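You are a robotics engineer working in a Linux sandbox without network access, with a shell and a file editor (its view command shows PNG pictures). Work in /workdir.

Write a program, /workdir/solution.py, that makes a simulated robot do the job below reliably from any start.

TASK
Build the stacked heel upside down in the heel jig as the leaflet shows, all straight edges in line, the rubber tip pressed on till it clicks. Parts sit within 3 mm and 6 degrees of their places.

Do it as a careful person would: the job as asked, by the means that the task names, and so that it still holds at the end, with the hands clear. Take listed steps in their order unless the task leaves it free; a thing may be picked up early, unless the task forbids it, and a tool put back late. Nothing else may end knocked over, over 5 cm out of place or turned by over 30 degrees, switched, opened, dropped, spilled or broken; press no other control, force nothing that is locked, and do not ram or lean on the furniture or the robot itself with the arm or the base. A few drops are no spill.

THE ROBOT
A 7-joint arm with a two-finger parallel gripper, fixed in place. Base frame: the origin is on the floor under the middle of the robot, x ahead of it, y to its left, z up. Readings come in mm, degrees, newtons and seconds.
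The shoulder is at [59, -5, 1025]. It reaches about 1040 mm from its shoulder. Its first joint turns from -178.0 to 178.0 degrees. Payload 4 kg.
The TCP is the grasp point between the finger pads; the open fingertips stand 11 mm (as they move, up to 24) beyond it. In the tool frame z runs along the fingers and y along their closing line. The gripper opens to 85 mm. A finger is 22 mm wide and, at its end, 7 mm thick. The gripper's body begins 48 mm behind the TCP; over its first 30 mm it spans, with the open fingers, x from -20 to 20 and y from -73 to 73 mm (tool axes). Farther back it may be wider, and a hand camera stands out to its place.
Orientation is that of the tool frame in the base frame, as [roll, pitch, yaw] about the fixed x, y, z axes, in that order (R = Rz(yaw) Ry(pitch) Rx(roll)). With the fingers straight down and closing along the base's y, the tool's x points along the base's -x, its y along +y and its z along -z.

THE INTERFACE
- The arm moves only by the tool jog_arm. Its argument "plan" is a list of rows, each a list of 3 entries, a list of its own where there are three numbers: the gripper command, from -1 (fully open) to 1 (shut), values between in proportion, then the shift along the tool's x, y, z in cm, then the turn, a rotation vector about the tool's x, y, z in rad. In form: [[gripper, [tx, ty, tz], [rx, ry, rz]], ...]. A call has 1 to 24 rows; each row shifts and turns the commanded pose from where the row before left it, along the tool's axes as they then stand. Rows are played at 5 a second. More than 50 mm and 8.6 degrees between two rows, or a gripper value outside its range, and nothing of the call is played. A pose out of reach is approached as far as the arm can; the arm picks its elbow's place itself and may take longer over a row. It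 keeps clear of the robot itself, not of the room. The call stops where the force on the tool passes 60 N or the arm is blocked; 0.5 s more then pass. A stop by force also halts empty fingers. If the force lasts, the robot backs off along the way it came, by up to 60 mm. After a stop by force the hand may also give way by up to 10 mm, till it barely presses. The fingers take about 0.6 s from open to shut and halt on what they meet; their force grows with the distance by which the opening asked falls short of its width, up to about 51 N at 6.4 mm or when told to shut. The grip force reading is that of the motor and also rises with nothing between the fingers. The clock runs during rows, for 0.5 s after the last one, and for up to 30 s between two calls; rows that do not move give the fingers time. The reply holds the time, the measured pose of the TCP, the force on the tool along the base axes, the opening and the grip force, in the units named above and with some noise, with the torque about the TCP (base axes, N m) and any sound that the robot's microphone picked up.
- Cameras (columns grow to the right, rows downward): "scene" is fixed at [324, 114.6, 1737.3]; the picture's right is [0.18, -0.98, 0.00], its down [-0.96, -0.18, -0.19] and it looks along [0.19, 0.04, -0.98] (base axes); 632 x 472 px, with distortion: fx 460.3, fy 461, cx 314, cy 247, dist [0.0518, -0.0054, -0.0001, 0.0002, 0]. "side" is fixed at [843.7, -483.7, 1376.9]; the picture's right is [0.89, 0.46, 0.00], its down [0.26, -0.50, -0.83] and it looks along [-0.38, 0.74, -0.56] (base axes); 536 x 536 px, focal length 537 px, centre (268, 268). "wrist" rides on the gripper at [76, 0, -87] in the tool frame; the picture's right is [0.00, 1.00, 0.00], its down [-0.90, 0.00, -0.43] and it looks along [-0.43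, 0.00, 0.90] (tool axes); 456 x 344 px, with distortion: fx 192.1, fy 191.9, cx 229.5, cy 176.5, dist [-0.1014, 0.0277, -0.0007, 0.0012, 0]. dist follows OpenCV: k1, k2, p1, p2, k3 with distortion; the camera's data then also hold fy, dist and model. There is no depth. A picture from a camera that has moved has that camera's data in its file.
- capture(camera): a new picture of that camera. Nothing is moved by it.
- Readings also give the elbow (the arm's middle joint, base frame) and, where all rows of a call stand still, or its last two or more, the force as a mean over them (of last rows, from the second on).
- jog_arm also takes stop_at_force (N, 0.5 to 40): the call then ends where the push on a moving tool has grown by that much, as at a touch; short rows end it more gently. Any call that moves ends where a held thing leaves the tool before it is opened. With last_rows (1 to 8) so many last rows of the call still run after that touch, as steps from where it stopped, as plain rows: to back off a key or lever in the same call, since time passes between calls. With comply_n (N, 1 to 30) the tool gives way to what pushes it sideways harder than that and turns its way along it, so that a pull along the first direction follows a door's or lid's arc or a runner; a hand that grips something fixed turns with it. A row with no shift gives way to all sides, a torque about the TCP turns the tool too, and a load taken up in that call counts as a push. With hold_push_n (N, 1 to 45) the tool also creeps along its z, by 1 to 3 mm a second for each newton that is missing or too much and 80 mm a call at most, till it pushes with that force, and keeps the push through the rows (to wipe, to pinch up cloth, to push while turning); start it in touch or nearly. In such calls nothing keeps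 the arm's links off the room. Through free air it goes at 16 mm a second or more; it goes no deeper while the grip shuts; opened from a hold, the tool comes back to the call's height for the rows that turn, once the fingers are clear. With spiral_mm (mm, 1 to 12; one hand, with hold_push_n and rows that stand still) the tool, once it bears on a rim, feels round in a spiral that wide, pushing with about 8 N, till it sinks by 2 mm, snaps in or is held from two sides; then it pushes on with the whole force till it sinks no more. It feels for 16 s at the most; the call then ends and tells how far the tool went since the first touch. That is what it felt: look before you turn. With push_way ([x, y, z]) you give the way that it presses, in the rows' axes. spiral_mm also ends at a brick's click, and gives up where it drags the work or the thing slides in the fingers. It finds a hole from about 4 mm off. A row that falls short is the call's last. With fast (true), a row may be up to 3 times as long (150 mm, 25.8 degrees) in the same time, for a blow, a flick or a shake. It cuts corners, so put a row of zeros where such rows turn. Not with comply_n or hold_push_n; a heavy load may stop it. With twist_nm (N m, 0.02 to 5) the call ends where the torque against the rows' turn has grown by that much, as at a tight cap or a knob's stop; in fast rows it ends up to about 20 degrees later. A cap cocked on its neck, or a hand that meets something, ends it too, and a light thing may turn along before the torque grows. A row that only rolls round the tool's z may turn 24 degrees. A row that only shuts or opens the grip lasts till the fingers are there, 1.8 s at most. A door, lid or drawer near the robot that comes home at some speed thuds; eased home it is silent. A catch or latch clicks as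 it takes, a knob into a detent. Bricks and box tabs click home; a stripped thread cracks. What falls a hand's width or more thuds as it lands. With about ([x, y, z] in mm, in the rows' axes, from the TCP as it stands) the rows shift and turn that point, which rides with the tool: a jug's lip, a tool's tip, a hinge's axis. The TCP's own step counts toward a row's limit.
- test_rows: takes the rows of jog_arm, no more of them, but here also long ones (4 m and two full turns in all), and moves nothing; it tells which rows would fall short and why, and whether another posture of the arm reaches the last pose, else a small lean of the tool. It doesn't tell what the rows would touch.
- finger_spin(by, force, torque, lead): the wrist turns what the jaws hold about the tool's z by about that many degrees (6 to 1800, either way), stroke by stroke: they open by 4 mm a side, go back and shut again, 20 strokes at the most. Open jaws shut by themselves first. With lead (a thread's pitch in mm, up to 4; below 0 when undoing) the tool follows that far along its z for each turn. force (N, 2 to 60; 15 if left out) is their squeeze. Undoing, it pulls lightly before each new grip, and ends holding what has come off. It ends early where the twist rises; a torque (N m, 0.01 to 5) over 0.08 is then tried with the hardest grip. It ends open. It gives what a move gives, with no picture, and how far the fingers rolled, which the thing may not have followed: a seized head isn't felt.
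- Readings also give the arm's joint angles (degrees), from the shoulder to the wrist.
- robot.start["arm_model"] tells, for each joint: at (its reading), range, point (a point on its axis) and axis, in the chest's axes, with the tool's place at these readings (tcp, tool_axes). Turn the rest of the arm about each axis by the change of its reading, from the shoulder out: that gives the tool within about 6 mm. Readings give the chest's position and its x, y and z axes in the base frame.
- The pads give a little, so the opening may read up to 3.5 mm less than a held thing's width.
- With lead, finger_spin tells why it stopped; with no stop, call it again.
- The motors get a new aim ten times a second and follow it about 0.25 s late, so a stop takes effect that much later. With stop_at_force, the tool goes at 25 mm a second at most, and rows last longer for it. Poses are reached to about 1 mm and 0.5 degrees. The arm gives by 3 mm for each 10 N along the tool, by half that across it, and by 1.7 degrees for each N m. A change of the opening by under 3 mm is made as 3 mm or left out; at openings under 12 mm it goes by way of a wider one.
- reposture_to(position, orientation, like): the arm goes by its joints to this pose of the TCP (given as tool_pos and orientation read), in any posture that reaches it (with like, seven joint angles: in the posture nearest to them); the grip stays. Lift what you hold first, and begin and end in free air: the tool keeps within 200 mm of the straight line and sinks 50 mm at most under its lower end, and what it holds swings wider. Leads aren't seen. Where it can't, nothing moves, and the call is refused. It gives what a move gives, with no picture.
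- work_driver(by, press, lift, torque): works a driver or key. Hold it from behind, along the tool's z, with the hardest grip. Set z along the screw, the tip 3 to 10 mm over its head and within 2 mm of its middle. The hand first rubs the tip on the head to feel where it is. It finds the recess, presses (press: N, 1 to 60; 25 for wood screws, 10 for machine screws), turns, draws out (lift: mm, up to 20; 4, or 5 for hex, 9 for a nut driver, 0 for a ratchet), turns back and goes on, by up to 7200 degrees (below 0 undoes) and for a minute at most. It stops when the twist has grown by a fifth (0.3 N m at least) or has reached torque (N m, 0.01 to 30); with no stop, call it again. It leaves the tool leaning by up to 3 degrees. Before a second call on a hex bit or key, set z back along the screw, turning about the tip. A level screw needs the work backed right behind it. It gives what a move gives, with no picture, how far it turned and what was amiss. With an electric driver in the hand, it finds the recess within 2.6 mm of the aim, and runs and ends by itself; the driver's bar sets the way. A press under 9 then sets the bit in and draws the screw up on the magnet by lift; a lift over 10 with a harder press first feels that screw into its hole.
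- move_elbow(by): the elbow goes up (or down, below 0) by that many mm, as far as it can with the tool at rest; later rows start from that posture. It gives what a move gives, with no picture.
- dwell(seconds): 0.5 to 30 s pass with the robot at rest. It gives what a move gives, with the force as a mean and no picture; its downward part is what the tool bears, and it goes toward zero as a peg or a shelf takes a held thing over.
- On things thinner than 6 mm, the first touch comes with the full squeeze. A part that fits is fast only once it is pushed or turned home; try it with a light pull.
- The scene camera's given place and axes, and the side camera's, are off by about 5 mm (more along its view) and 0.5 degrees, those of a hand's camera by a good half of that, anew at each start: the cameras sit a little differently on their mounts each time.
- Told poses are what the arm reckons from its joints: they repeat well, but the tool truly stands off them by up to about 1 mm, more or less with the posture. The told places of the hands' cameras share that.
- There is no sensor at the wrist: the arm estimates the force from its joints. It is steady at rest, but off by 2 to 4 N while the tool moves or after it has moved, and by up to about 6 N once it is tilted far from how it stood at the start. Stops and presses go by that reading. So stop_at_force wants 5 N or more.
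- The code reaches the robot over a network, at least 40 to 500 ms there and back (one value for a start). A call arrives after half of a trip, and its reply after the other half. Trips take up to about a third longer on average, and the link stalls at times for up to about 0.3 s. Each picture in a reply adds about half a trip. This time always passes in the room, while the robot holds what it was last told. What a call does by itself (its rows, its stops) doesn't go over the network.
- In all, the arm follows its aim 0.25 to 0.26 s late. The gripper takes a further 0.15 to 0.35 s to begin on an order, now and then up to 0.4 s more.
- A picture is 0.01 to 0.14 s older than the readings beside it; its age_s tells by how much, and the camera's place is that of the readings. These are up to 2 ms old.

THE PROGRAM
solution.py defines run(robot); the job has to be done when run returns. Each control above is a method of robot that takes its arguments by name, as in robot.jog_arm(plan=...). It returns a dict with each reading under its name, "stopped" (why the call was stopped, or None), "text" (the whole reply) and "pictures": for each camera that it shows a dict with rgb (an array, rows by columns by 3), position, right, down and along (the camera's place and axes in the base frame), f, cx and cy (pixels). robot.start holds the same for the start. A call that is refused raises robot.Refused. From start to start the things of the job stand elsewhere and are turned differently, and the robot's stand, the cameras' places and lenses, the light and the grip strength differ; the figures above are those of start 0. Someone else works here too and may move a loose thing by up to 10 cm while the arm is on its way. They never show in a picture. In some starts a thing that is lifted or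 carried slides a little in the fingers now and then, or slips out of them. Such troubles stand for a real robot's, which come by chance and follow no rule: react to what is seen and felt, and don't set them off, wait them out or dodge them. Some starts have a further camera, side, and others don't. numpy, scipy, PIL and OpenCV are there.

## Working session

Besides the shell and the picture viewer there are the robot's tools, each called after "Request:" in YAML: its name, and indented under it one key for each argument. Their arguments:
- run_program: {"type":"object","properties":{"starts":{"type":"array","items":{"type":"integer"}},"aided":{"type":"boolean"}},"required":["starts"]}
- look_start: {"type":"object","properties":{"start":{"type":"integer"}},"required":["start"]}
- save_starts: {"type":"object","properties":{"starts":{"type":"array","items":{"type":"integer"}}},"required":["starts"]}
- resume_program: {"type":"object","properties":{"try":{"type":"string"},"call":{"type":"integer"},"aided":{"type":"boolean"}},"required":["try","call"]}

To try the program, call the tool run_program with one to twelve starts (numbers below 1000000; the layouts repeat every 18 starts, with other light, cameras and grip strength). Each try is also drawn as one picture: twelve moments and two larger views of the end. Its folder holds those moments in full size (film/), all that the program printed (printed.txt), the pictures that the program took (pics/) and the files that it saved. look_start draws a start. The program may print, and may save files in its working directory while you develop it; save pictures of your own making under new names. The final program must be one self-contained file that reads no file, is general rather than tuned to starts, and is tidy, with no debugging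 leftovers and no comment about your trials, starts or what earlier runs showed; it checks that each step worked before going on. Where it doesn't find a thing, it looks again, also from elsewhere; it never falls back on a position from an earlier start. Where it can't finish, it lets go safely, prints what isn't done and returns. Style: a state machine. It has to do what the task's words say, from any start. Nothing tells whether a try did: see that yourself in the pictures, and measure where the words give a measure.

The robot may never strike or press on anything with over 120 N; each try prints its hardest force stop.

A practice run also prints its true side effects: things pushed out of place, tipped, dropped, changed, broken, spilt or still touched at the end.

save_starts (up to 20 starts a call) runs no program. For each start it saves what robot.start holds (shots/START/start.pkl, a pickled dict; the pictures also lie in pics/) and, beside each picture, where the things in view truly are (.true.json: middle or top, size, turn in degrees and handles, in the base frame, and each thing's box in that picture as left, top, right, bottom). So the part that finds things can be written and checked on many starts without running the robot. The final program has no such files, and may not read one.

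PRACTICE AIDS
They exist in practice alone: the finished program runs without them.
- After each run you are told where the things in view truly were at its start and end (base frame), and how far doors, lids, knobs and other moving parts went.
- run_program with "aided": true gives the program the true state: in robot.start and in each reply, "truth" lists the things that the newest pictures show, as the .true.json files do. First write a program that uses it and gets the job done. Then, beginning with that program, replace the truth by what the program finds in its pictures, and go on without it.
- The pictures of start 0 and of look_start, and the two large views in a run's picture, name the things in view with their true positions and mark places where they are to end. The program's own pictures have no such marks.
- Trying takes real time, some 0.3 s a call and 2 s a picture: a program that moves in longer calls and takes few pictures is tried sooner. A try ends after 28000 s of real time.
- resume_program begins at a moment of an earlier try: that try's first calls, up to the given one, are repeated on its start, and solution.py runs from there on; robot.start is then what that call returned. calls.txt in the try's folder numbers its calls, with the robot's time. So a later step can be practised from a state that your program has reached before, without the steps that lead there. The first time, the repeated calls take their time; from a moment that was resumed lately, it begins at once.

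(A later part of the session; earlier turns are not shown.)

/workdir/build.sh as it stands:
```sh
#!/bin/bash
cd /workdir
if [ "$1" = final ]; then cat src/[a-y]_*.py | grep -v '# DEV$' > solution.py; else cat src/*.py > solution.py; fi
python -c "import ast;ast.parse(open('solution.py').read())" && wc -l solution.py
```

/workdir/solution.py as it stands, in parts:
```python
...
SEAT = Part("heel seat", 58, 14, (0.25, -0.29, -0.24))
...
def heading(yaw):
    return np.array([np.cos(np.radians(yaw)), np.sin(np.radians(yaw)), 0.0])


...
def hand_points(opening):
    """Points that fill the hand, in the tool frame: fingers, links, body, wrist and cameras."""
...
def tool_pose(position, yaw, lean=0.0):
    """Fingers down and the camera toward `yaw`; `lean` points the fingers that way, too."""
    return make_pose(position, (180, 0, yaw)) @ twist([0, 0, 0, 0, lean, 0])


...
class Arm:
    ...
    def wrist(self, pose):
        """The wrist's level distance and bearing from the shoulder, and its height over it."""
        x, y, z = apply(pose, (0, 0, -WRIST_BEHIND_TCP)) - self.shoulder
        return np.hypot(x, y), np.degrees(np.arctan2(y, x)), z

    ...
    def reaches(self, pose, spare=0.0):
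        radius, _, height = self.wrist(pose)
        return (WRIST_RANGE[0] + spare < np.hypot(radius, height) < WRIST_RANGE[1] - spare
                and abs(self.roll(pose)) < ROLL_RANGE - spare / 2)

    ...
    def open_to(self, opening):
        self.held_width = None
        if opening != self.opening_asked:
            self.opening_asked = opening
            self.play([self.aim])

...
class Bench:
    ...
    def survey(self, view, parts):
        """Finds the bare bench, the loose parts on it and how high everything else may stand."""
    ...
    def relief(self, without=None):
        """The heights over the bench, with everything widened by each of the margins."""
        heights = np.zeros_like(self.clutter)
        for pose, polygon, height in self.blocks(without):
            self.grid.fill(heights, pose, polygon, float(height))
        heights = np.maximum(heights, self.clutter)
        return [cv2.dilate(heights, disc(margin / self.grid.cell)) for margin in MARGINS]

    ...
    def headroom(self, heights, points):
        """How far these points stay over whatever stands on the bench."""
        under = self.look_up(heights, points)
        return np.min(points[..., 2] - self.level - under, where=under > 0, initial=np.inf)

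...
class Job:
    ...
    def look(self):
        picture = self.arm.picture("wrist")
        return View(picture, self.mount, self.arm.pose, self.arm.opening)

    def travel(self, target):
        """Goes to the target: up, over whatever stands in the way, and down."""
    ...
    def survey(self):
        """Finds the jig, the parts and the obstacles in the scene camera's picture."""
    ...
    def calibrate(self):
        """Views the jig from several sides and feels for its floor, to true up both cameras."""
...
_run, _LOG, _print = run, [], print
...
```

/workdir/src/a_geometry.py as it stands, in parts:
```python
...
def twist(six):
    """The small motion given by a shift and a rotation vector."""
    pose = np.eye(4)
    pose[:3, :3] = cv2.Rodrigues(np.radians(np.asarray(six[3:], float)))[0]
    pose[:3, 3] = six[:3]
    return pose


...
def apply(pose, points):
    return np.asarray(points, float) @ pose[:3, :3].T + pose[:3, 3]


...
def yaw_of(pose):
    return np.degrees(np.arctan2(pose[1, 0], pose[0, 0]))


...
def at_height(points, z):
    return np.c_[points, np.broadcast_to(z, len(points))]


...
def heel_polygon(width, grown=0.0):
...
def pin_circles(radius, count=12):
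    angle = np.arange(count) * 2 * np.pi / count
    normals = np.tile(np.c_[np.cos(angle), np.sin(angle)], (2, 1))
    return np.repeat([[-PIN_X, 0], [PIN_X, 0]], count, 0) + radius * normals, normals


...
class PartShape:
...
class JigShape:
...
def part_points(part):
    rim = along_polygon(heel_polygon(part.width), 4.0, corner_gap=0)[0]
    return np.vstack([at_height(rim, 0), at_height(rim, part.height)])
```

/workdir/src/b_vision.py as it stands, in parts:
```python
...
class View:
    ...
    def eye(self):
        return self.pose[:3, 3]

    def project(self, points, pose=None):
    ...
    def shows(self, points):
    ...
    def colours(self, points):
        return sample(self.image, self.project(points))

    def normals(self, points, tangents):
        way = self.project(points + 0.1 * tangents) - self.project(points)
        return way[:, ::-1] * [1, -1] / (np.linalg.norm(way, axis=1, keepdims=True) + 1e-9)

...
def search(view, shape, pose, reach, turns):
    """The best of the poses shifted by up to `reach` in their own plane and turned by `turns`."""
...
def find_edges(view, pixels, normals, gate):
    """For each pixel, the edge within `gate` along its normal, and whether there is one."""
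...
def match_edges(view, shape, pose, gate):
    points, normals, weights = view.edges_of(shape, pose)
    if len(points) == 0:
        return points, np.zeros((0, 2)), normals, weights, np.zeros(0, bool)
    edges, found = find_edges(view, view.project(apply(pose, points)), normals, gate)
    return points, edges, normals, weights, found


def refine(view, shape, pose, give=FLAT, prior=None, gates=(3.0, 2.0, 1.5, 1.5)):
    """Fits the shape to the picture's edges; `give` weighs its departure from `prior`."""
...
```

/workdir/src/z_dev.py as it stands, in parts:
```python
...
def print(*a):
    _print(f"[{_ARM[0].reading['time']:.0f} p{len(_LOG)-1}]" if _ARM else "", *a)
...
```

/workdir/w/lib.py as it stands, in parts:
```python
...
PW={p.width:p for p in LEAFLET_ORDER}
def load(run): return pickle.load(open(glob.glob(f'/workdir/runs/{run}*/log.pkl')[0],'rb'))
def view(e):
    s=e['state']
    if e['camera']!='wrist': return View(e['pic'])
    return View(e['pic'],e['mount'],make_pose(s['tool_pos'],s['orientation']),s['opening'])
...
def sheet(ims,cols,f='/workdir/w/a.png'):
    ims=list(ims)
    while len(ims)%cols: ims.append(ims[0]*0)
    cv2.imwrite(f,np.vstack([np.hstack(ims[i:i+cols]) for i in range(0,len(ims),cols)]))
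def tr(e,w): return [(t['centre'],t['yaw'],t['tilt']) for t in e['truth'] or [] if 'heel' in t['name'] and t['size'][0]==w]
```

View /workdir/w/a.png

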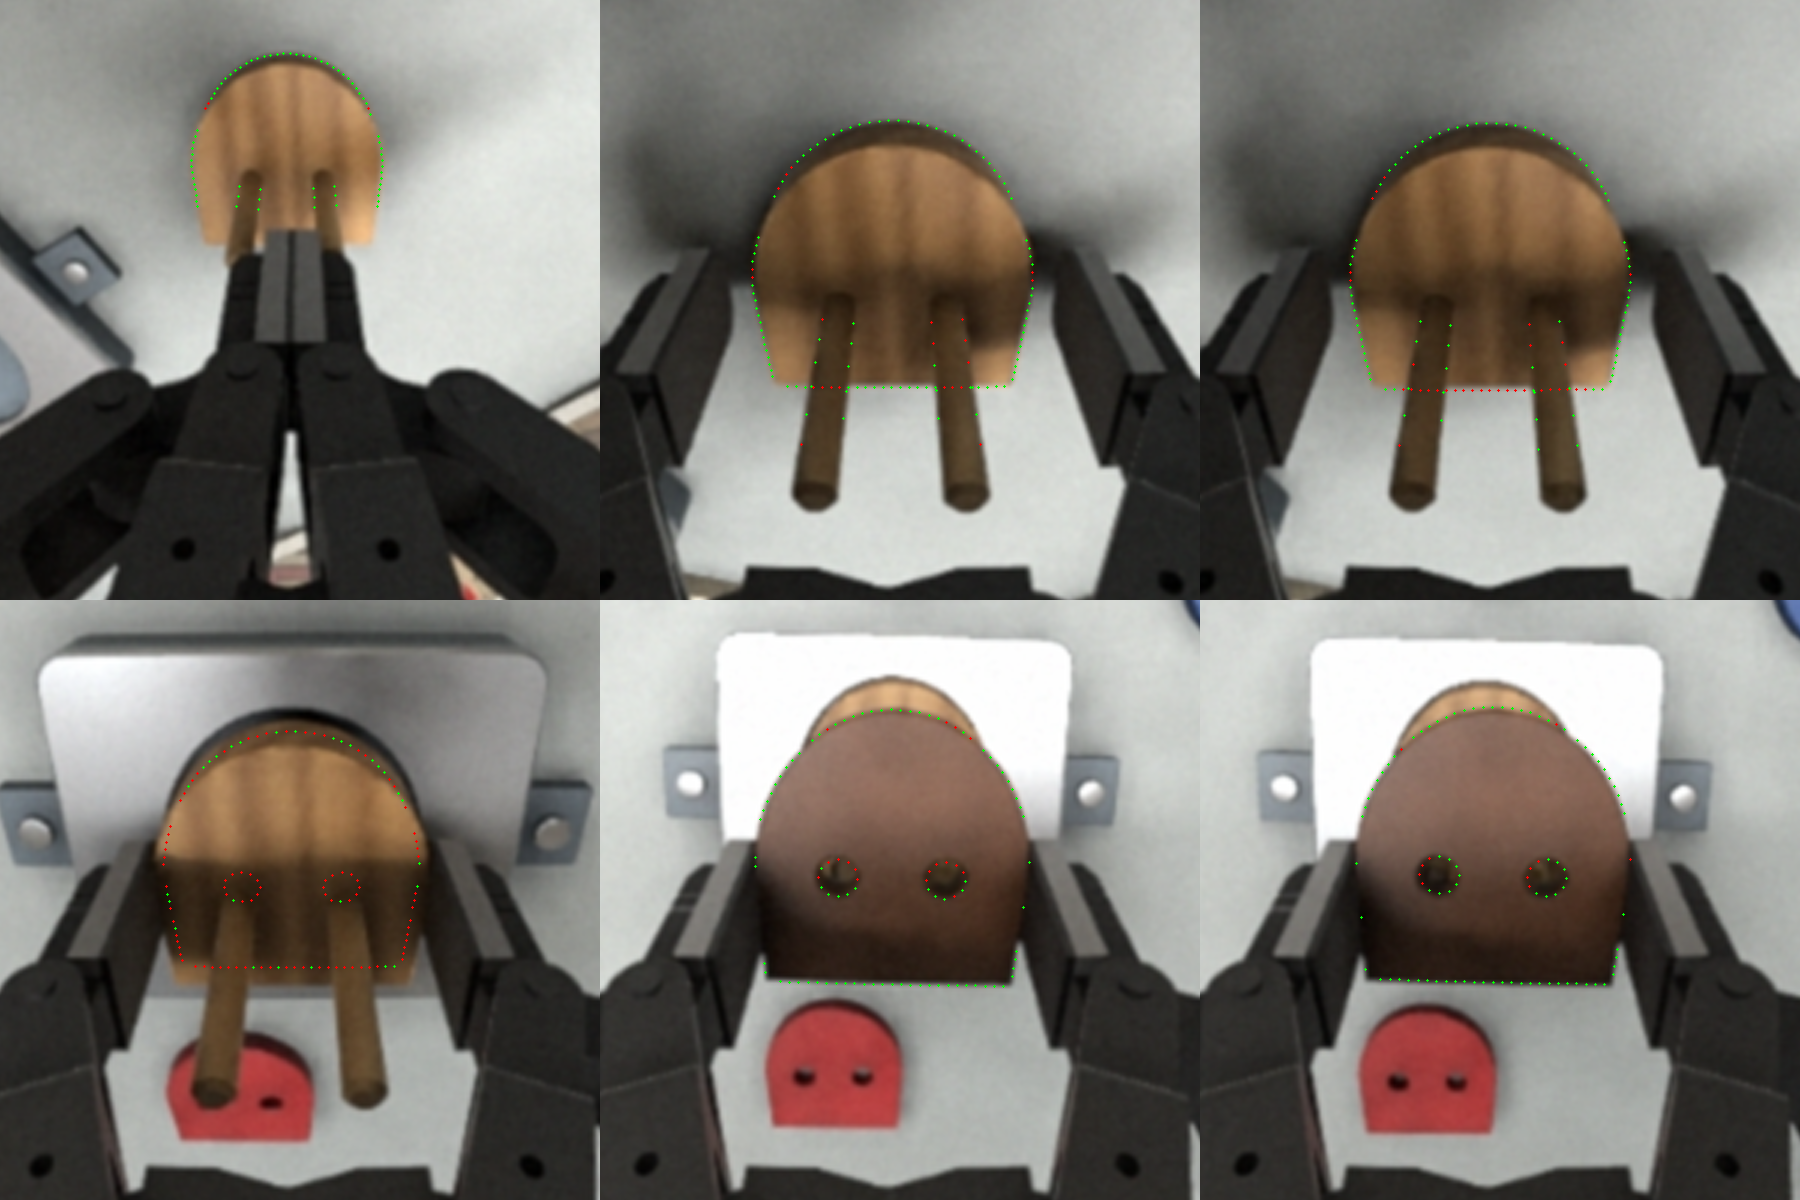

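```bash
cd /workdir; cat > w/x.py <<'E'
exec(open('w/lib.py').read())
L=load('009'); ims=[]
for i in (308,309,310,311,312,313,320,321,322): print(i,L[i]['tag'],L[i]['state']['tool_pos'],tr(L[i],58),tr(L[i],56))
def rect(v,pose,z,half=45,res=.15):
    r=np.arange(-half,half,res); X,Y=np.meshgrid(r,-r+6)
    return np.clip(v.colours(apply(pose,np.dstack([X,Y,X*0+z]))),0,255).astype(np.uint8)[...,::-1].copy()
def poly(im,P,c,half=45,res=.15): cv2.polylines(im,[np.round(np.c_[(P[:,0]+half)/res,(half+6-P[:,1])/res]*16).astype(np.int32)],True,c,1,shift=4)
jig=L[309]['jig']
for i,z in ((4,17),(7,17),(309,17),(312,17),(312,26),(321,26)):
    e=L[i]; e['mount']=L[309]['mount']; im=rect(view(e),jig,z); poly(im,heel_polygon(58,1.5 if z==17 else 0),(0,255,0)); ims.append(im)
sheet(ims,3)
E
python w/x.py
```

```text
308 pick [403.5, 365.9, 766.6] [([400.0, 365.0, 769.0], 103.0, 0)] [([610.0, 101.0, 744.0], -79.0, 0)]
309 place [468.6, 216.3, 850.2] [([471.0, 219.0, 853.0], -45.0, 0)] [([610.0, 101.0, 744.0], -79.0, 0)]
310 place [511.4, 257.1, 789.3] [([514.0, 260.0, 792.0], -45.0, 0)] [([610.0, 101.0, 744.0], -79.0, 0)]
311 place [511.5, 257.2, 790.0] [([513.0, 259.0, 793.0], -45.0, 3)] [([610.0, 101.0, 744.0], -79.0, 0)]
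312 verify [469.7, 214.7, 851.0] [([513.0, 257.0, 784.0], -45.0, 6)] [([610.0, 101.0, 744.0], -79.0, 0)]
313 locate [608.1, 99.3, 822.6] [([513.0, 257.0, 784.0], -45.0, 6)] [([610.0, 101.0, 744.0], -79.0, 0)]
320 pick [611.5, 15.7, 760.7] [([513.0, 257.0, 784.0], -45.0, 6)] [([615.0, 16.0, 744.0], -80.0, 0)]
321 place [468.6, 213.9, 844.3] [([513.0, 257.0, 784.0], -45.0, 6)] [([471.0, 216.0, 828.0], -46.0, 0)]
322 place [511.4, 257.0, 836.0] [([513.0, 257.0, 784.0], -45.0, 6)] [([514.0, 259.0, 819.0], -45.0, 1)]
```

View /workdir/w/a.png

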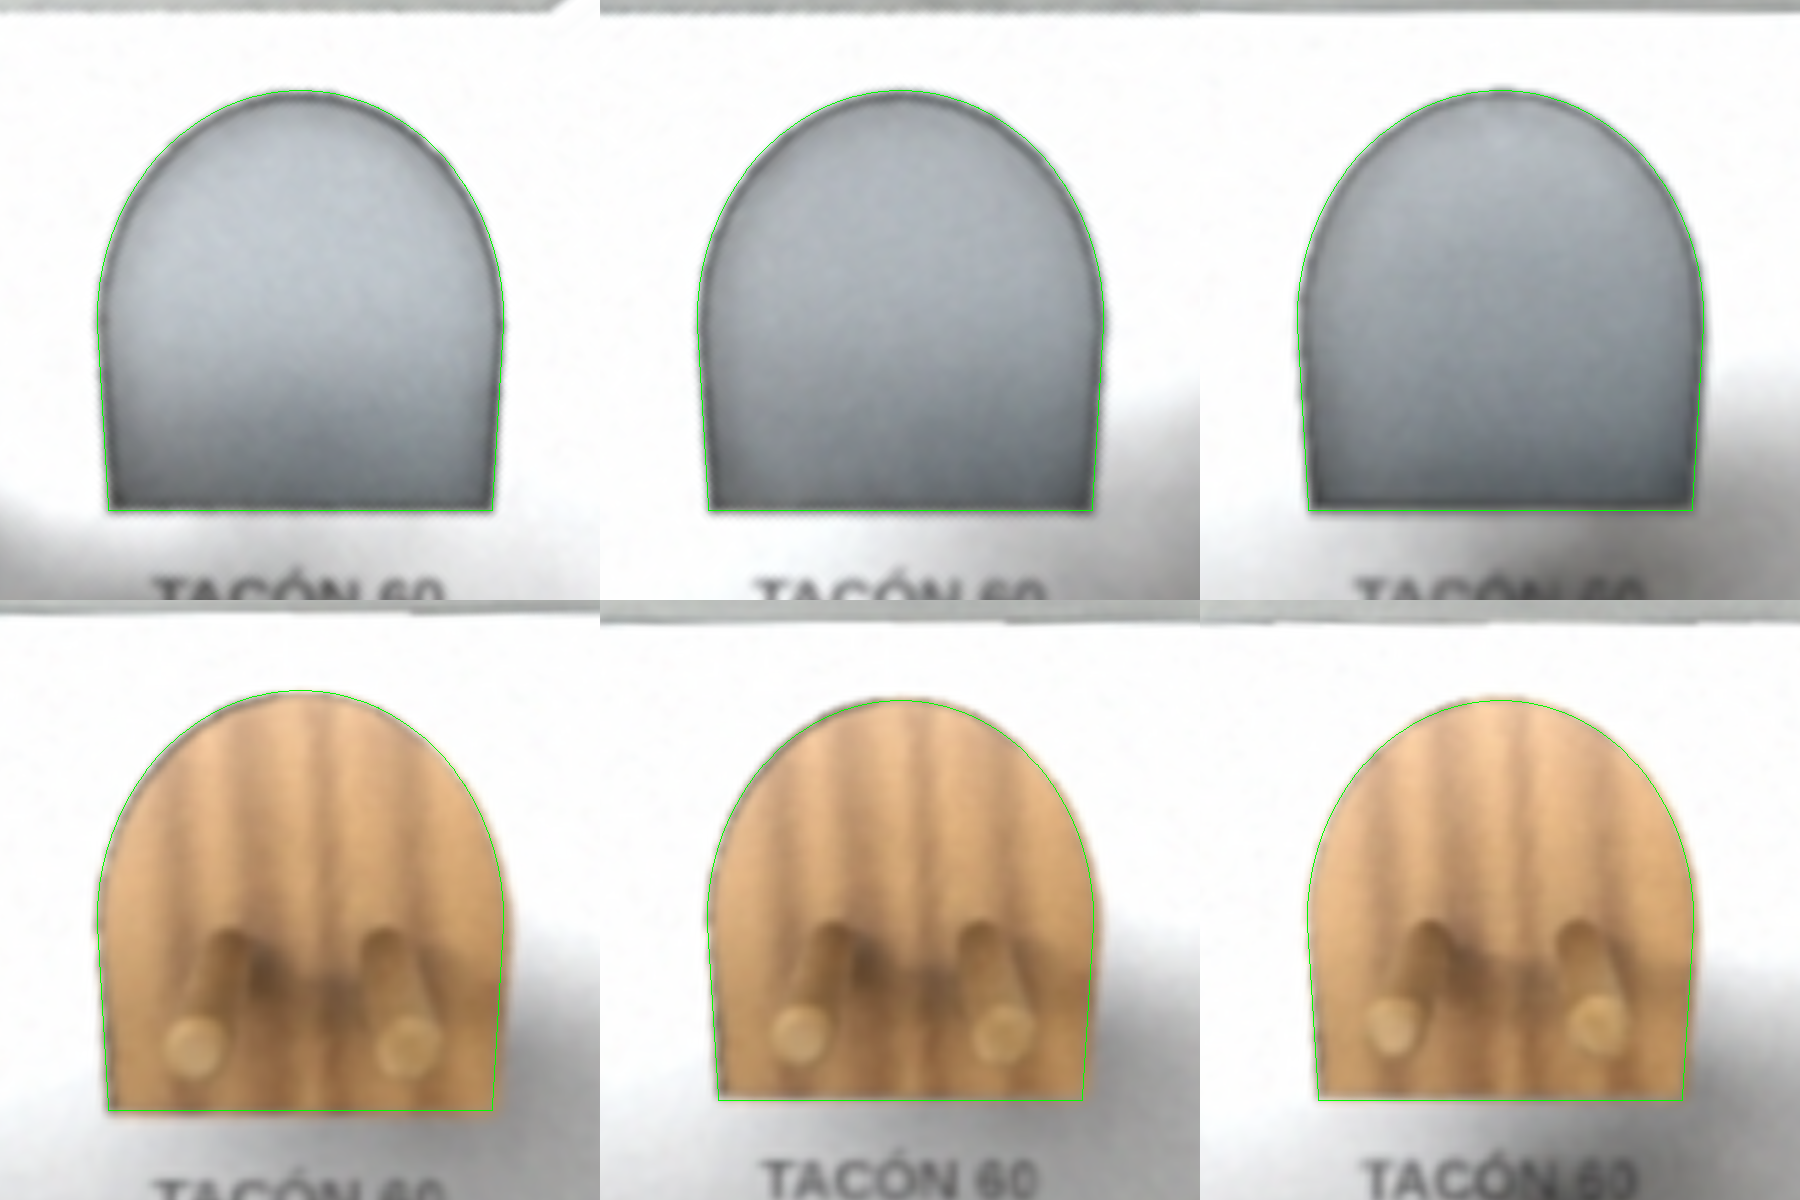

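```bash
cd /workdir; cat > w/x.py <<'E'
exec(open('w/lib.py').read())
L=load('009'); mount=L[309]['mount']; level=L[309]['level']; loose=L[8]['loose']
# residual (mm outward) as a function of place round the outline, for parts on the bench
import collections
R=collections.defaultdict(list)
for i in list(range(1,10))+[11,13,306,307,313,314,315,319]:
    e=L[i]; e['mount']=mount; v=view(e)
    for w,pose in e['loose'].items():
        p=PW[w]; sh=PartShape(p); pose=pose.copy(); pose[2,3]=level
        d=np.linalg.norm(v.eye-pose[:3,3]); s=np.degrees(np.arccos((v.eye[2]-level)/d))
        if d>260 or not v.shows(apply(pose,part_points(p))).mean()>.95: continue
        f=refine(v,sh,search(v,sh,pose,14,(-3,0,3)))
        if f.support<.65: continue
        g=refine(v,sh,f.pose,(20,20,20,0,0,20))
        pts,ed,n,wt,found=match_edges(v,sh,f.pose,1.5); px=v.project(apply(f.pose,pts)); m=((ed-px)*n).sum(1)
        out=np.sign(((px-v.project(apply(f.pose,p.middle+[0,0,4])))*n).sum(1)); rim=np.hypot(abs(pts[:,0])-11,pts[:,1])>5
        m=m*out; top=pts[:,2]>0
        q=lambda k:np.median(m[k&found&rim]) if (k&found&rim).sum()>3 else np.nan
        hole=''
        if w not in(58,46):
            k=~rim&found; c=v.project(apply(f.pose,np.c_[np.sign(pts[:,0])*11,0*m,0*m+8])); o=np.sign(((px-c)*n).sum(1)); mm=((ed-px)*n).sum(1)
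            J=np.array([((v.project(apply(f.pose,pts+dd))-px)*n).sum(1) for dd in ([1,0,0],[0,1,0])]+[o]+[((v.project(apply(f.pose,pts+np.sign(pts[:,:1])*[1,0,0]))-px)*n).sum(1)]).T
            hole=np.linalg.lstsq(J[k],mm[k],rcond=None)[0]
        print(i,w,f'd{d:.0f} s{s:.0f} sup{f.support:.2f} dz{g.pose[2,3]-level:5.1f} top{q(top):5.2f} bot{q(~top):5.2f} flat{q(pts[:,1]<-23.9):5.2f} side{q((pts[:,1]>-23)&(pts[:,1]<4)):5.2f} diag{q((pts[:,1]>10)&(abs(pts[:,0])>12)):5.2f} apex{q((pts[:,1]>10)&(abs(pts[:,0])<10)):5.2f}',hole)
E
python w/x.py | sort -k2,2n -s | cut -c1-150
```

```text
3 48 d249 s37 sup0.83 dz -1.3 top-0.10 bot-0.36 flat-0.09 side-0.12 diag-0.14 apex-0.96 [ 0.14 -0.57 -0.25 -0.05]
7 48 d247 s37 sup0.90 dz -1.1 top-0.07 bot 0.02 flat-0.05 side-0.17 diag 0.14 apex-0.72 [-0.1  -0.04 -0.02  0.09]
313 48 d204 s35 sup0.89 dz -1.4 top-0.12 bot 0.03 flat 0.06 side-0.70 diag 0.48 apex-0.21 [ 0.03 -0.08  0.08 -0.01]
315 48 d202 s35 sup0.85 dz -1.4 top-0.09 bot 0.06 flat 0.10 side-0.59 diag 0.44 apex-0.22 [ 0.04 -0.11  0.11  0.02]
8 50 d184 s20 sup0.90 dz -3.5 top-0.01 bot 0.18 flat 0.01 side 0.04 diag 0.06 apex 0.32 [-0.05 -0.04  0.15 -0.01]
306 50 d183 s20 sup0.89 dz -1.8 top-0.05 bot 0.43 flat-0.04 side 0.14 diag 0.32 apex 0.41 [ 0.05 -0.07  0.15 -0.  ]
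4 52 d216 s29 sup0.97 dz -0.2 top-0.05 bot-0.08 flat-0.08 side-0.04 diag 0.10 apex-0.62 [-0.08 -0.21 -0.11 -0.02]
6 52 d212 s21 sup0.96 dz -0.4 top-0.06 bot-0.04 flat-0.05 side-0.12 diag 0.13 apex-0.45 [-0.04 -0.22  0.06  0.02]
7 52 d225 s29 sup0.97 dz -0.6 top-0.07 bot-0.23 flat-0.07 side-0.10 diag-0.03 apex-0.74 [-0.04 -0.19  0.05 -0.02]
8 52 d252 s47 sup0.77 dz -3.0 top-0.23 bot-0.88 flat-0.15 side-0.70 diag-0.50 apex-0.72 [ 0.09 -0.1  -0.19 -0.18]
306 52 d250 s47 sup0.78 dz -2.8 top-0.21 bot-0.86 flat-0.12 side-0.67 diag-0.44 apex-0.78 [-0.01 -0.15 -0.25 -0.11]
2 54 d237 s33 sup0.93 dz -0.2 top-0.01 bot 0.00 flat 0.02 side-0.06 diag 0.05 apex-0.02 [-0.18  0.25 -0.32 -0.02]
3 54 d238 s34 sup0.94 dz -6.5 top 0.02 bot 0.08 flat 0.03 side 0.25 diag-0.06 apex 0.10 [-0.06  0.08 -0.26  0.06]
313 56 d183 s25 sup0.95 dz -0.4 top-0.03 bot-0.40 flat-0.14 side 0.04 diag-0.20 apex-0.45 [-0.3  -0.25  0.    0.03]
319 56 d130 s36 sup0.94 dz -0.4 top-0.05 bot-0.42 flat-0.19 side-0.00 diag-0.09 apex-0.55 [-0.22  0.12 -0.17 -0.01]
9 58 d134 s35 sup0.82 dz -0.6 top-0.21 bot-0.18 flat-0.59 side-0.06 diag-0.18 apex-0.13 
11 58 d134 s35 sup0.71 dz -1.0 top-0.36 bot-0.16 flat-0.96 side-0.24 diag-0.17 apex-0.13 
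13 58 d134 s35 sup0.81 dz -0.7 top-0.33 bot-0.14 flat-0.61 side-0.03 diag-0.25 apex-0.06 
306 58 d189 s24 sup0.86 dz -0.9 top-0.09 bot-0.17 flat-0.41 side 0.15 diag-0.08 apex-0.24 
307 58 d135 s35 sup0.83 dz -0.7 top-0.21 bot-0.10 flat-0.66 side-0.11 diag-0.21 apex-0.08 
```

```bash
cd /workdir; ./build.sh; cat >> solution.py <<'E'
def _run(robot):
    job=Job(robot); job.survey(); job.calibrate(); b=job.bench; arm=job.arm; arm.open_to(85)
    for part,pose in list(b.loose.items())+[(None,b.jig)]:
        c=apply(pose,(part or SEAT).middle); n=0
        for roll in (0,100,-100,50,-50,140,-140):
            yaw=arm.wrist(pose)[1]+roll; t=tool_pose(c+[0,0,52 if part is SEAT else 42]-76*heading(yaw),yaw)
            if arm.reaches(t) and b.headroom(b.relief()[0],apply(t,hand_points(85)))>5 and n<3:
                job.travel(t); job.look(); _LOG[-1]['tag']=part and part.width; n+=1
E
```

```text
1305 solution.py
```

Request:
run_program:
  starts: [5]
  aided: true

```text
start 5: the program ran to its end; ended at 180 s after 115 calls; force stops 0; side effects: none; picture: runs/010_start5/film.png
truly, at the start (base frame, mm): heel seat middle [490.0, 355.0, 769.0], turned -52.0 degrees; heel lift middle [706.0, 6.0, 744.0], turned 141.0 degrees; heel lift middle [355.0, 145.0, 744.0], turned 73.0 degrees; heel lift middle [578.0, 220.0, 744.0], turned -179.0 degrees; heel lift middle [295.0, 385.0, 744.0], turned -135.0 degrees; heel lift middle [401.0, 404.0, 744.0], turned 138.0 degrees; rubber heel tip middle [515.0, 69.0, 745.0], turned -102.0 degrees; letter t type middle [170.0, 410.0, 752.0], turned -35.0 degrees; letter s type middle [212.0, 453.0, 752.0], turned -40.0 degrees; letter a type middle [127.0, 453.0, 752.0], turned 135.0 degrees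; letter u type middle [170.0, 495.0, 752.0], turned -130.0 degrees; letter r type middle [255.0, 495.0, 752.0], turned 131.0 degrees; letter e type middle [212.0, 537.0, 752.0], turned 45.0 degrees; thumb nut middle [269.0, 566.0, 747.0], turned -135.0 degrees; type chase middle [44.0, 624.0, 760.0], turned -45.0 degrees; locking bar middle [133.0, 713.0, 744.0], turned -45.0 degrees
truly, at the end (base frame, mm): heel seat middle [543.0, 346.0, 769.0], turned -51.0 degrees; heel lift middle [706.0, 6.0, 744.0], turned 141.0 degrees; heel lift middle [355.0, 145.0, 744.0], turned 73.0 degrees; heel lift middle [578.0, 220.0, 744.0], turned -179.0 degrees; heel lift middle [295.0, 385.0, 744.0], turned -135.0 degrees; heel lift middle [401.0, 404.0, 744.0], turned 138.0 degrees; rubber heel tip middle [515.0, 69.0, 745.0], turned -102.0 degrees; leaflet middle [646.0, 438.0, 873.0], turned -49.0 degrees; letter r type middle [255.0, 495.0, 752.0], turned 131.0 degrees; letter s type middle [212.0, 453.0, 752.0], turned -40.0 degrees; letter t type middle [170.0, 410.0, 752.0], turned -35.0 degrees; thumb nut middle [269.0, 566.0, 747.0], turned -135.0 degrees; letter e type middle [212.0, 537.0, 752.0], turned 45.0 degrees; letter u type middle [170.0, 495.0, 752.0], turned -130.0 degrees; letter a type middle [127.0, 453.0, 752.0], turned 135.0 degrees; thread cone middle [870.0, 445.0, 796.0], turned -135.0 degrees
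[17 p1] jig [473.1 223.2 740.2] -45.13 0.97
[21 p2] jig [477.6 221.5 740.2] -44.9 0.95
[25 p3] jig [477.9 217.  740.3] -45.07 0.96
[30 p4] jig [475.4 222.6 740.6] -45.08 0.95
[34 p5] jig [470.3 219.2 739.9] -45.35 0.9
[38 p6] jig [473.  215.5 739.9] -45.09 0.95
[42 p7] jig [470.9 219.7 740.2] -45.06 0.97
[50 p7] mount [ 2.31  0.25  0.91 -0.02  0.42  0.08] [474.51 219.1  739.44] -44.99
```

```bash
cd /workdir; cat > w/x.py <<'E'
exec(open('w/lib.py').read())
L=load('010'); ims={}; res=.1; half=36
def rect(v,pose,z):
    r=np.arange(-half,half,res); X,Y=np.meshgrid(r,-r+4)
    return v.colours(apply(pose,np.dstack([X,Y,X*0+z])))
def poly(im,P,c): cv2.polylines(im,[np.round(np.c_[(P[:,0]+half)/res,(half+4-P[:,1])/res]*16).astype(np.int32)],True,c,1,shift=4)
for e in L[8:]:
    v=view(e); w=e['tag']
    if w: p=PW[w]; sh=PartShape(p); pose=e['loose'][w]; z=p.height
    else: sh=JigShape(); pose=e['jig']; z=17
    f=refine(v,sh,search(v,sh,pose,14,(-3,0,3))); g=refine(v,sh,f.pose,(20,20,20,0,0,20))
    print(w,round(f.support,2),f.pose[:3,3],round(yaw_of(f.pose),2),round(g.pose[2,3]-f.pose[2,3],2))
    if f.support>.7: ims.setdefault(w,[]).append(rect(v,f.pose,z))
out=[]
for w in (56,52,48,46,54,None):
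    im=np.clip(np.mean(ims[w],0),0,255).astype(np.uint8)[...,::-1].copy(); poly(im,heel_polygon(w) if w else heel_polygon(58,1.5),(0,255,0))
    if w: poly(im,pin_circles(4,24)[0][:24],(0,255,0))
    out.append(im)
sheet(out,3)
E
python w/x.py
```

```text
58 0.12 [489.2  373.89 739.44] -57.76 3.71
58 0.12 [505.68 347.91 739.44] -49.0 -2.96
58 0.14 [487.06 372.04 739.44] -44.94 -1.46
56 0.9 [710.27  10.33 739.44] 141.09 0.89
56 0.84 [710.25  10.17 739.44] 141.14 0.91
56 0.87 [710.42  10.25 739.44] 140.83 0.56
54 0.97 [359.95 143.62 739.44] 73.02 -0.36
54 0.93 [359.84 144.38 739.44] 73.19 -0.38
54 0.97 [359.92 143.8  739.44] 72.89 -0.46
52 0.68 [578.76 223.28 739.44] -178.97 1.26
52 0.72 [579.26 223.09 739.44] -178.91 1.11
52 0.75 [578.46 223.23 739.44] -179.03 1.46
50 0.76 [294.41 386.22 739.44] -135.53 -1.48
50 0.79 [294.86 386.09 739.44] -135.28 -1.27
50 0.75 [294.72 385.95 739.44] -135.23 -1.61
48 0.7 [402.77 404.8  739.44] 138.45 1.9
48 0.7 [402.51 404.92 739.44] 137.4 1.6
48 0.66 [402.82 404.84 739.44] 139.14 1.3
46 0.72 [515.64  68.9  739.44] -102.14 -0.14
46 0.72 [515.61  68.4  739.44] -102.28 0.02
46 0.76 [515.69  69.17 739.44] -102.09 -0.24
None 0.71 [474.52 219.06 739.44] -44.68 0.58
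None 0.77 [474.68 219.15 739.44] -45.08 0.63
None 0.64 [474.55 219.1  739.44] -44.95 1.12
```

View /workdir/w/a.png

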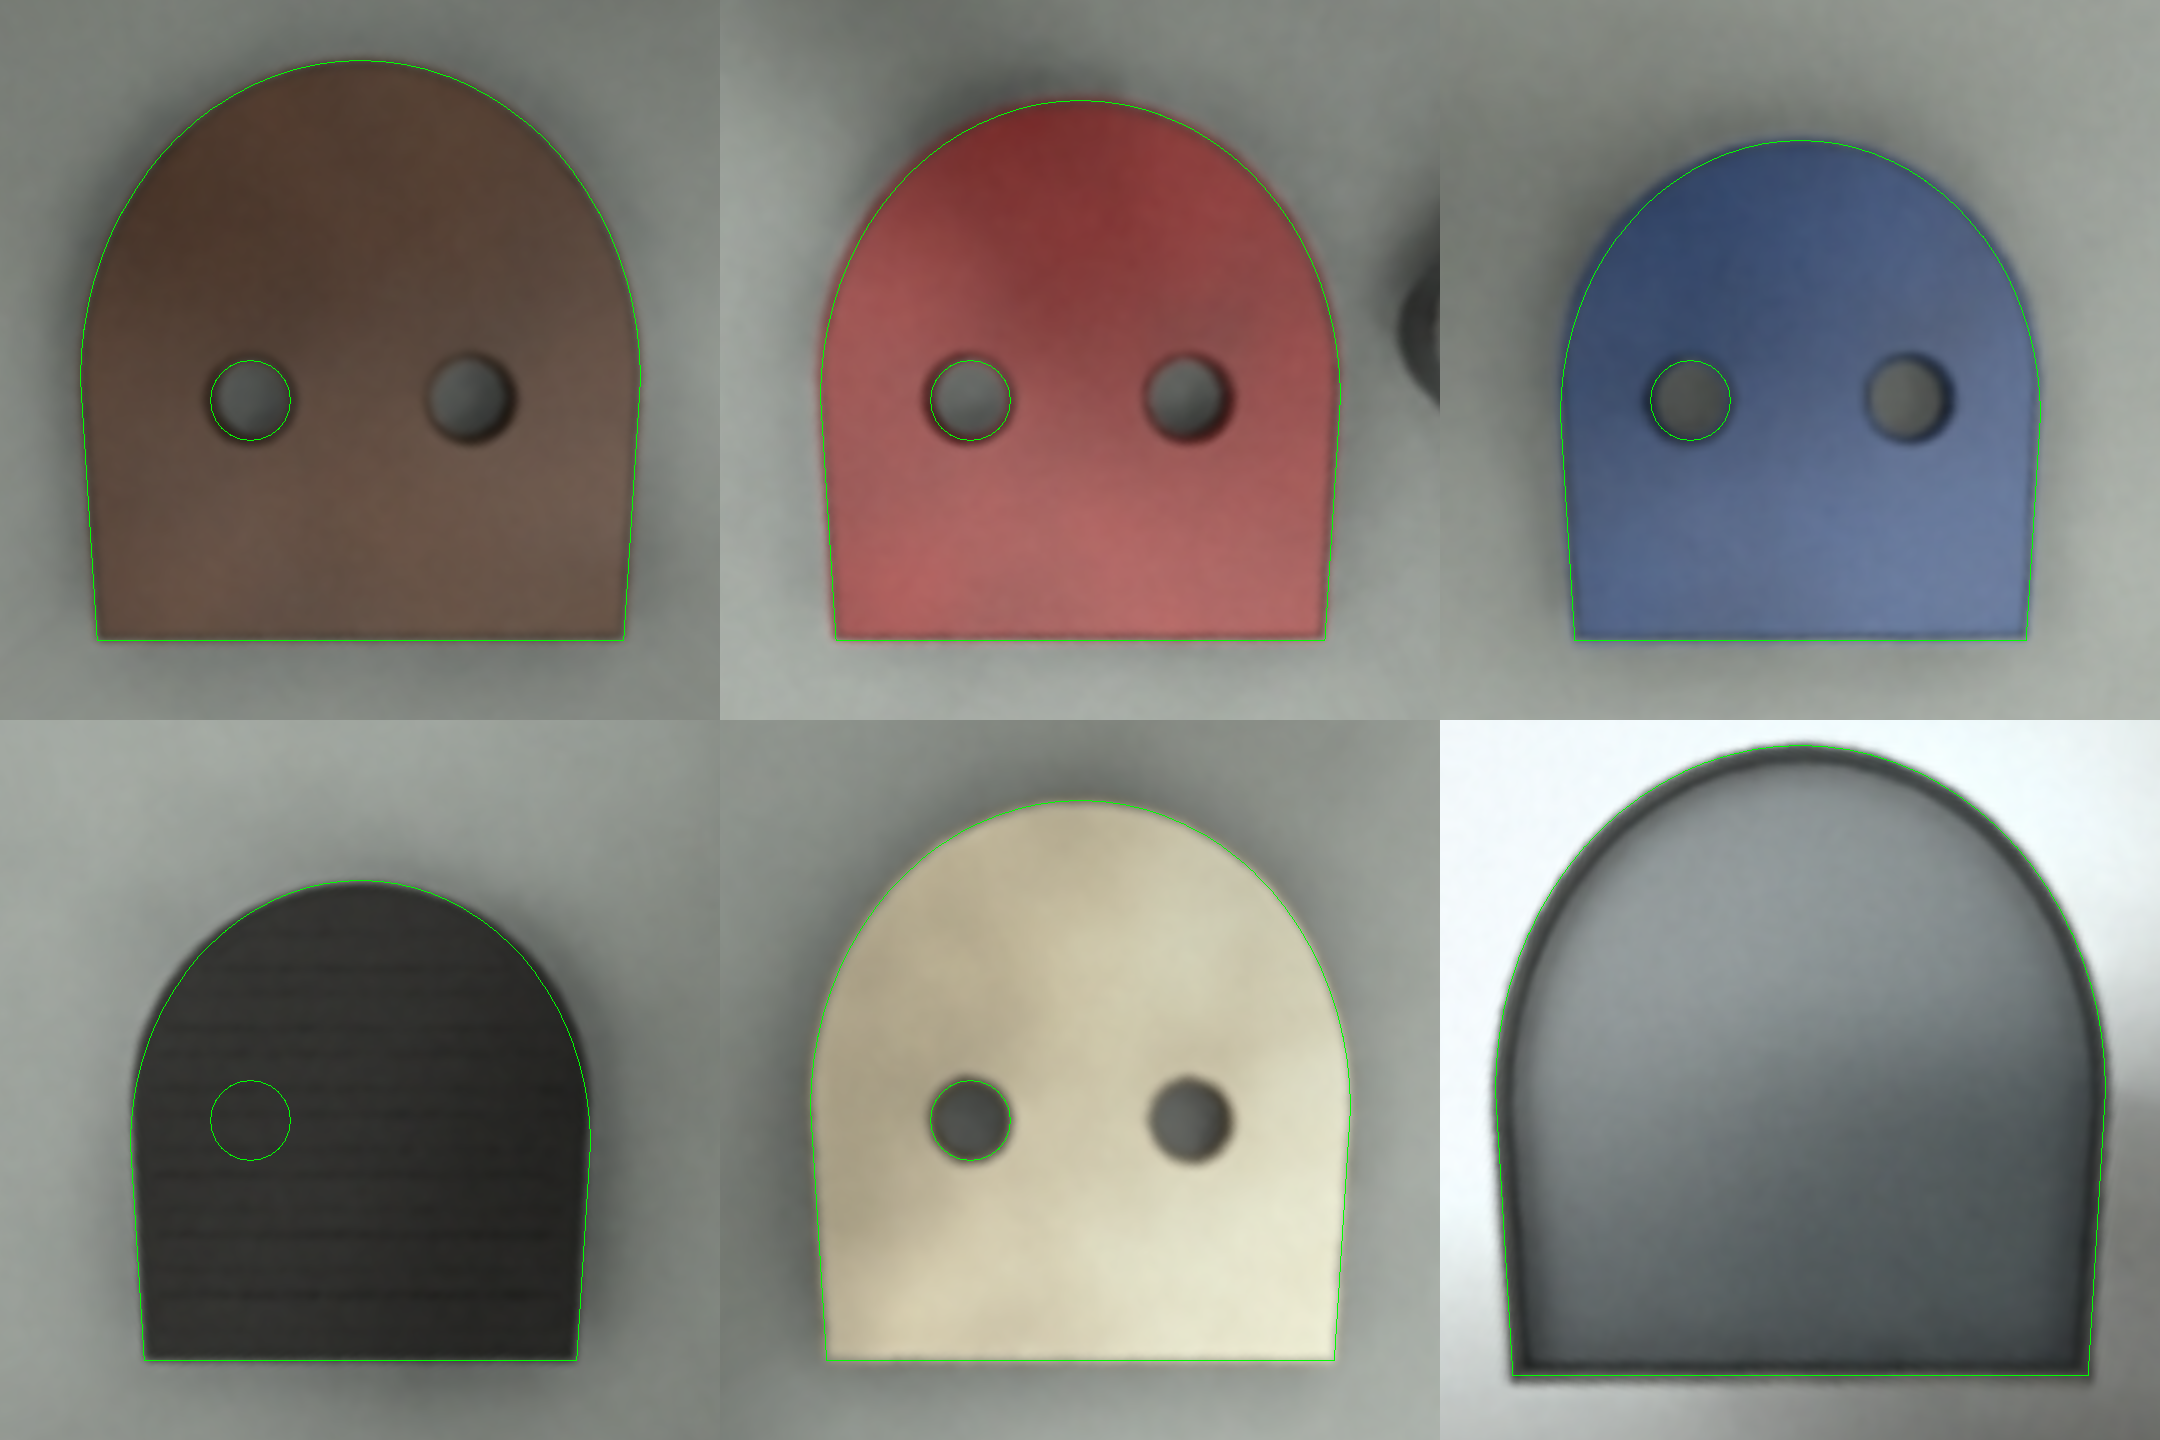

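```bash
cd /workdir; cat > w/x.py <<'E'
exec(open('w/lib.py').read())
L=load('010')
def outline(q):
    W,Ln,c,k=q[:4]; t=np.linspace(.08,.92,14); th=np.linspace(.05,np.pi-.05,44); h=W/2
    P=np.r_[np.c_[(2*t-1)*c,0*t],np.c_[c+(h-c)*t,k*t],np.c_[h*np.cos(th),k+(Ln-k)*np.sin(th)],np.c_[-c-(h-c)*t,k*t]]-[0,24]
    N=np.r_[np.c_[0*t,0*t-1],np.c_[0*t+1,0*t],np.c_[np.cos(th),np.sin(th)],np.c_[0*t-1,0*t]]
    return P,N
for w in (58,56,54,52,50,48,46,None):
    vs=[];ps=[]
    for e in L[8:]:
        if e['tag']!=w: continue
        v=view(e)
        if w: p=PW[w]; sh=PartShape(p); pose=e['loose'][w]; z=p.height
        else: sh=JigShape(); pose=e['jig']; z=17
        f=refine(v,sh,search(v,sh,pose,60 if w==58 else 14,(-3,0,3)))
        if f.support>.6: vs.append(v); ps.append(f.pose)
    if not vs: continue
    W=w or 61; q0=np.r_[W,W+2,.47*W,27,11,0,4]; x=np.r_[q0,np.zeros(3*len(vs))]; holes=w in(56,54,52,50,48)
    def model(x,i):
        P,N=outline(x[:7])
        if holes:
            c,n=pin_circles(x[6]); c=c+np.c_[np.sign(c[:,0])*(x[4]-11),0*c[:,0]+x[5]]; P=np.r_[P,c]; N=np.r_[N,n]
        T=ps[i]@twist([*x[7+3*i:9+3*i],0,0,0,x[9+3*i]]); return apply(T,at_height(P,z)),at_height(N[:,::-1]*[-1,1],0)@T[:3,:3].T
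    for it in range(3):
        obs=[]
        for i,v in enumerate(vs):
            X,T=model(x,i); n=v.normals(X,T); ed,fo=find_edges(v,v.project(X),n,2.0); obs.append((ed,n,fo&v.shows(X)))
        def res(x): return np.concatenate([((v.project(model(x,i)[0])-o[0])*o[1]).sum(1)*o[2] for i,(v,o) in enumerate(zip(vs,obs))]+[(x[:7]-q0)*.01])
        s=least_squares(res,x,loss='soft_l1',f_scale=.2); x=s.x
    print(w,len(vs),'W L corner waist hx hy hr',x[:7],'ratio',round(x[2]*2/x[0],3),'res',np.median(abs(s.fun)).round(2), 'dy',x[8::3])
E
python w/x.py
```

```text
58 2 W L corner waist hx hy hr [57.81 59.58 26.94 24.78 11.   -0.    4.  ] ratio 0.932 res 0.14 dy [0.58 0.72]
56 3 W L corner waist hx hy hr [56.49 58.33 26.55 25.92 11.3  -0.23  4.28] ratio 0.94 res 0.09 dy [-0.06 -0.06 -0.24]
54 3 W L corner waist hx hy hr [53.76 55.69 25.27 25.81 11.   -0.08  4.22] ratio 0.94 res 0.11 dy [0.1  0.08 0.07]
52 3 W L corner waist hx hy hr [52.49 54.35 24.66 26.09 11.12 -0.25  4.29] ratio 0.94 res 0.09 dy [-0.06 -0.1   0.  ]
50 3 W L corner waist hx hy hr [49.22 51.13 22.98 25.14 10.95 -0.48  4.43] ratio 0.934 res 0.14 dy [0.26 0.15 0.08]
48 3 W L corner waist hx hy hr [48.46 50.41 22.84 26.19 10.99  0.11  4.61] ratio 0.943 res 0.1 dy [ 0.03 -0.27 -0.25]
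46 3 W L corner waist hx hy hr [45.78 47.81 21.58 25.93 11.   -0.    4.  ] ratio 0.943 res 0.06 dy [-0.03 -0.   -0.07]
None 3 W L corner waist hx hy hr [61.91 61.64 29.31 25.51 11.   -0.    4.  ] ratio 0.947 res 0.11 dy [0.02 0.14 0.17]
```

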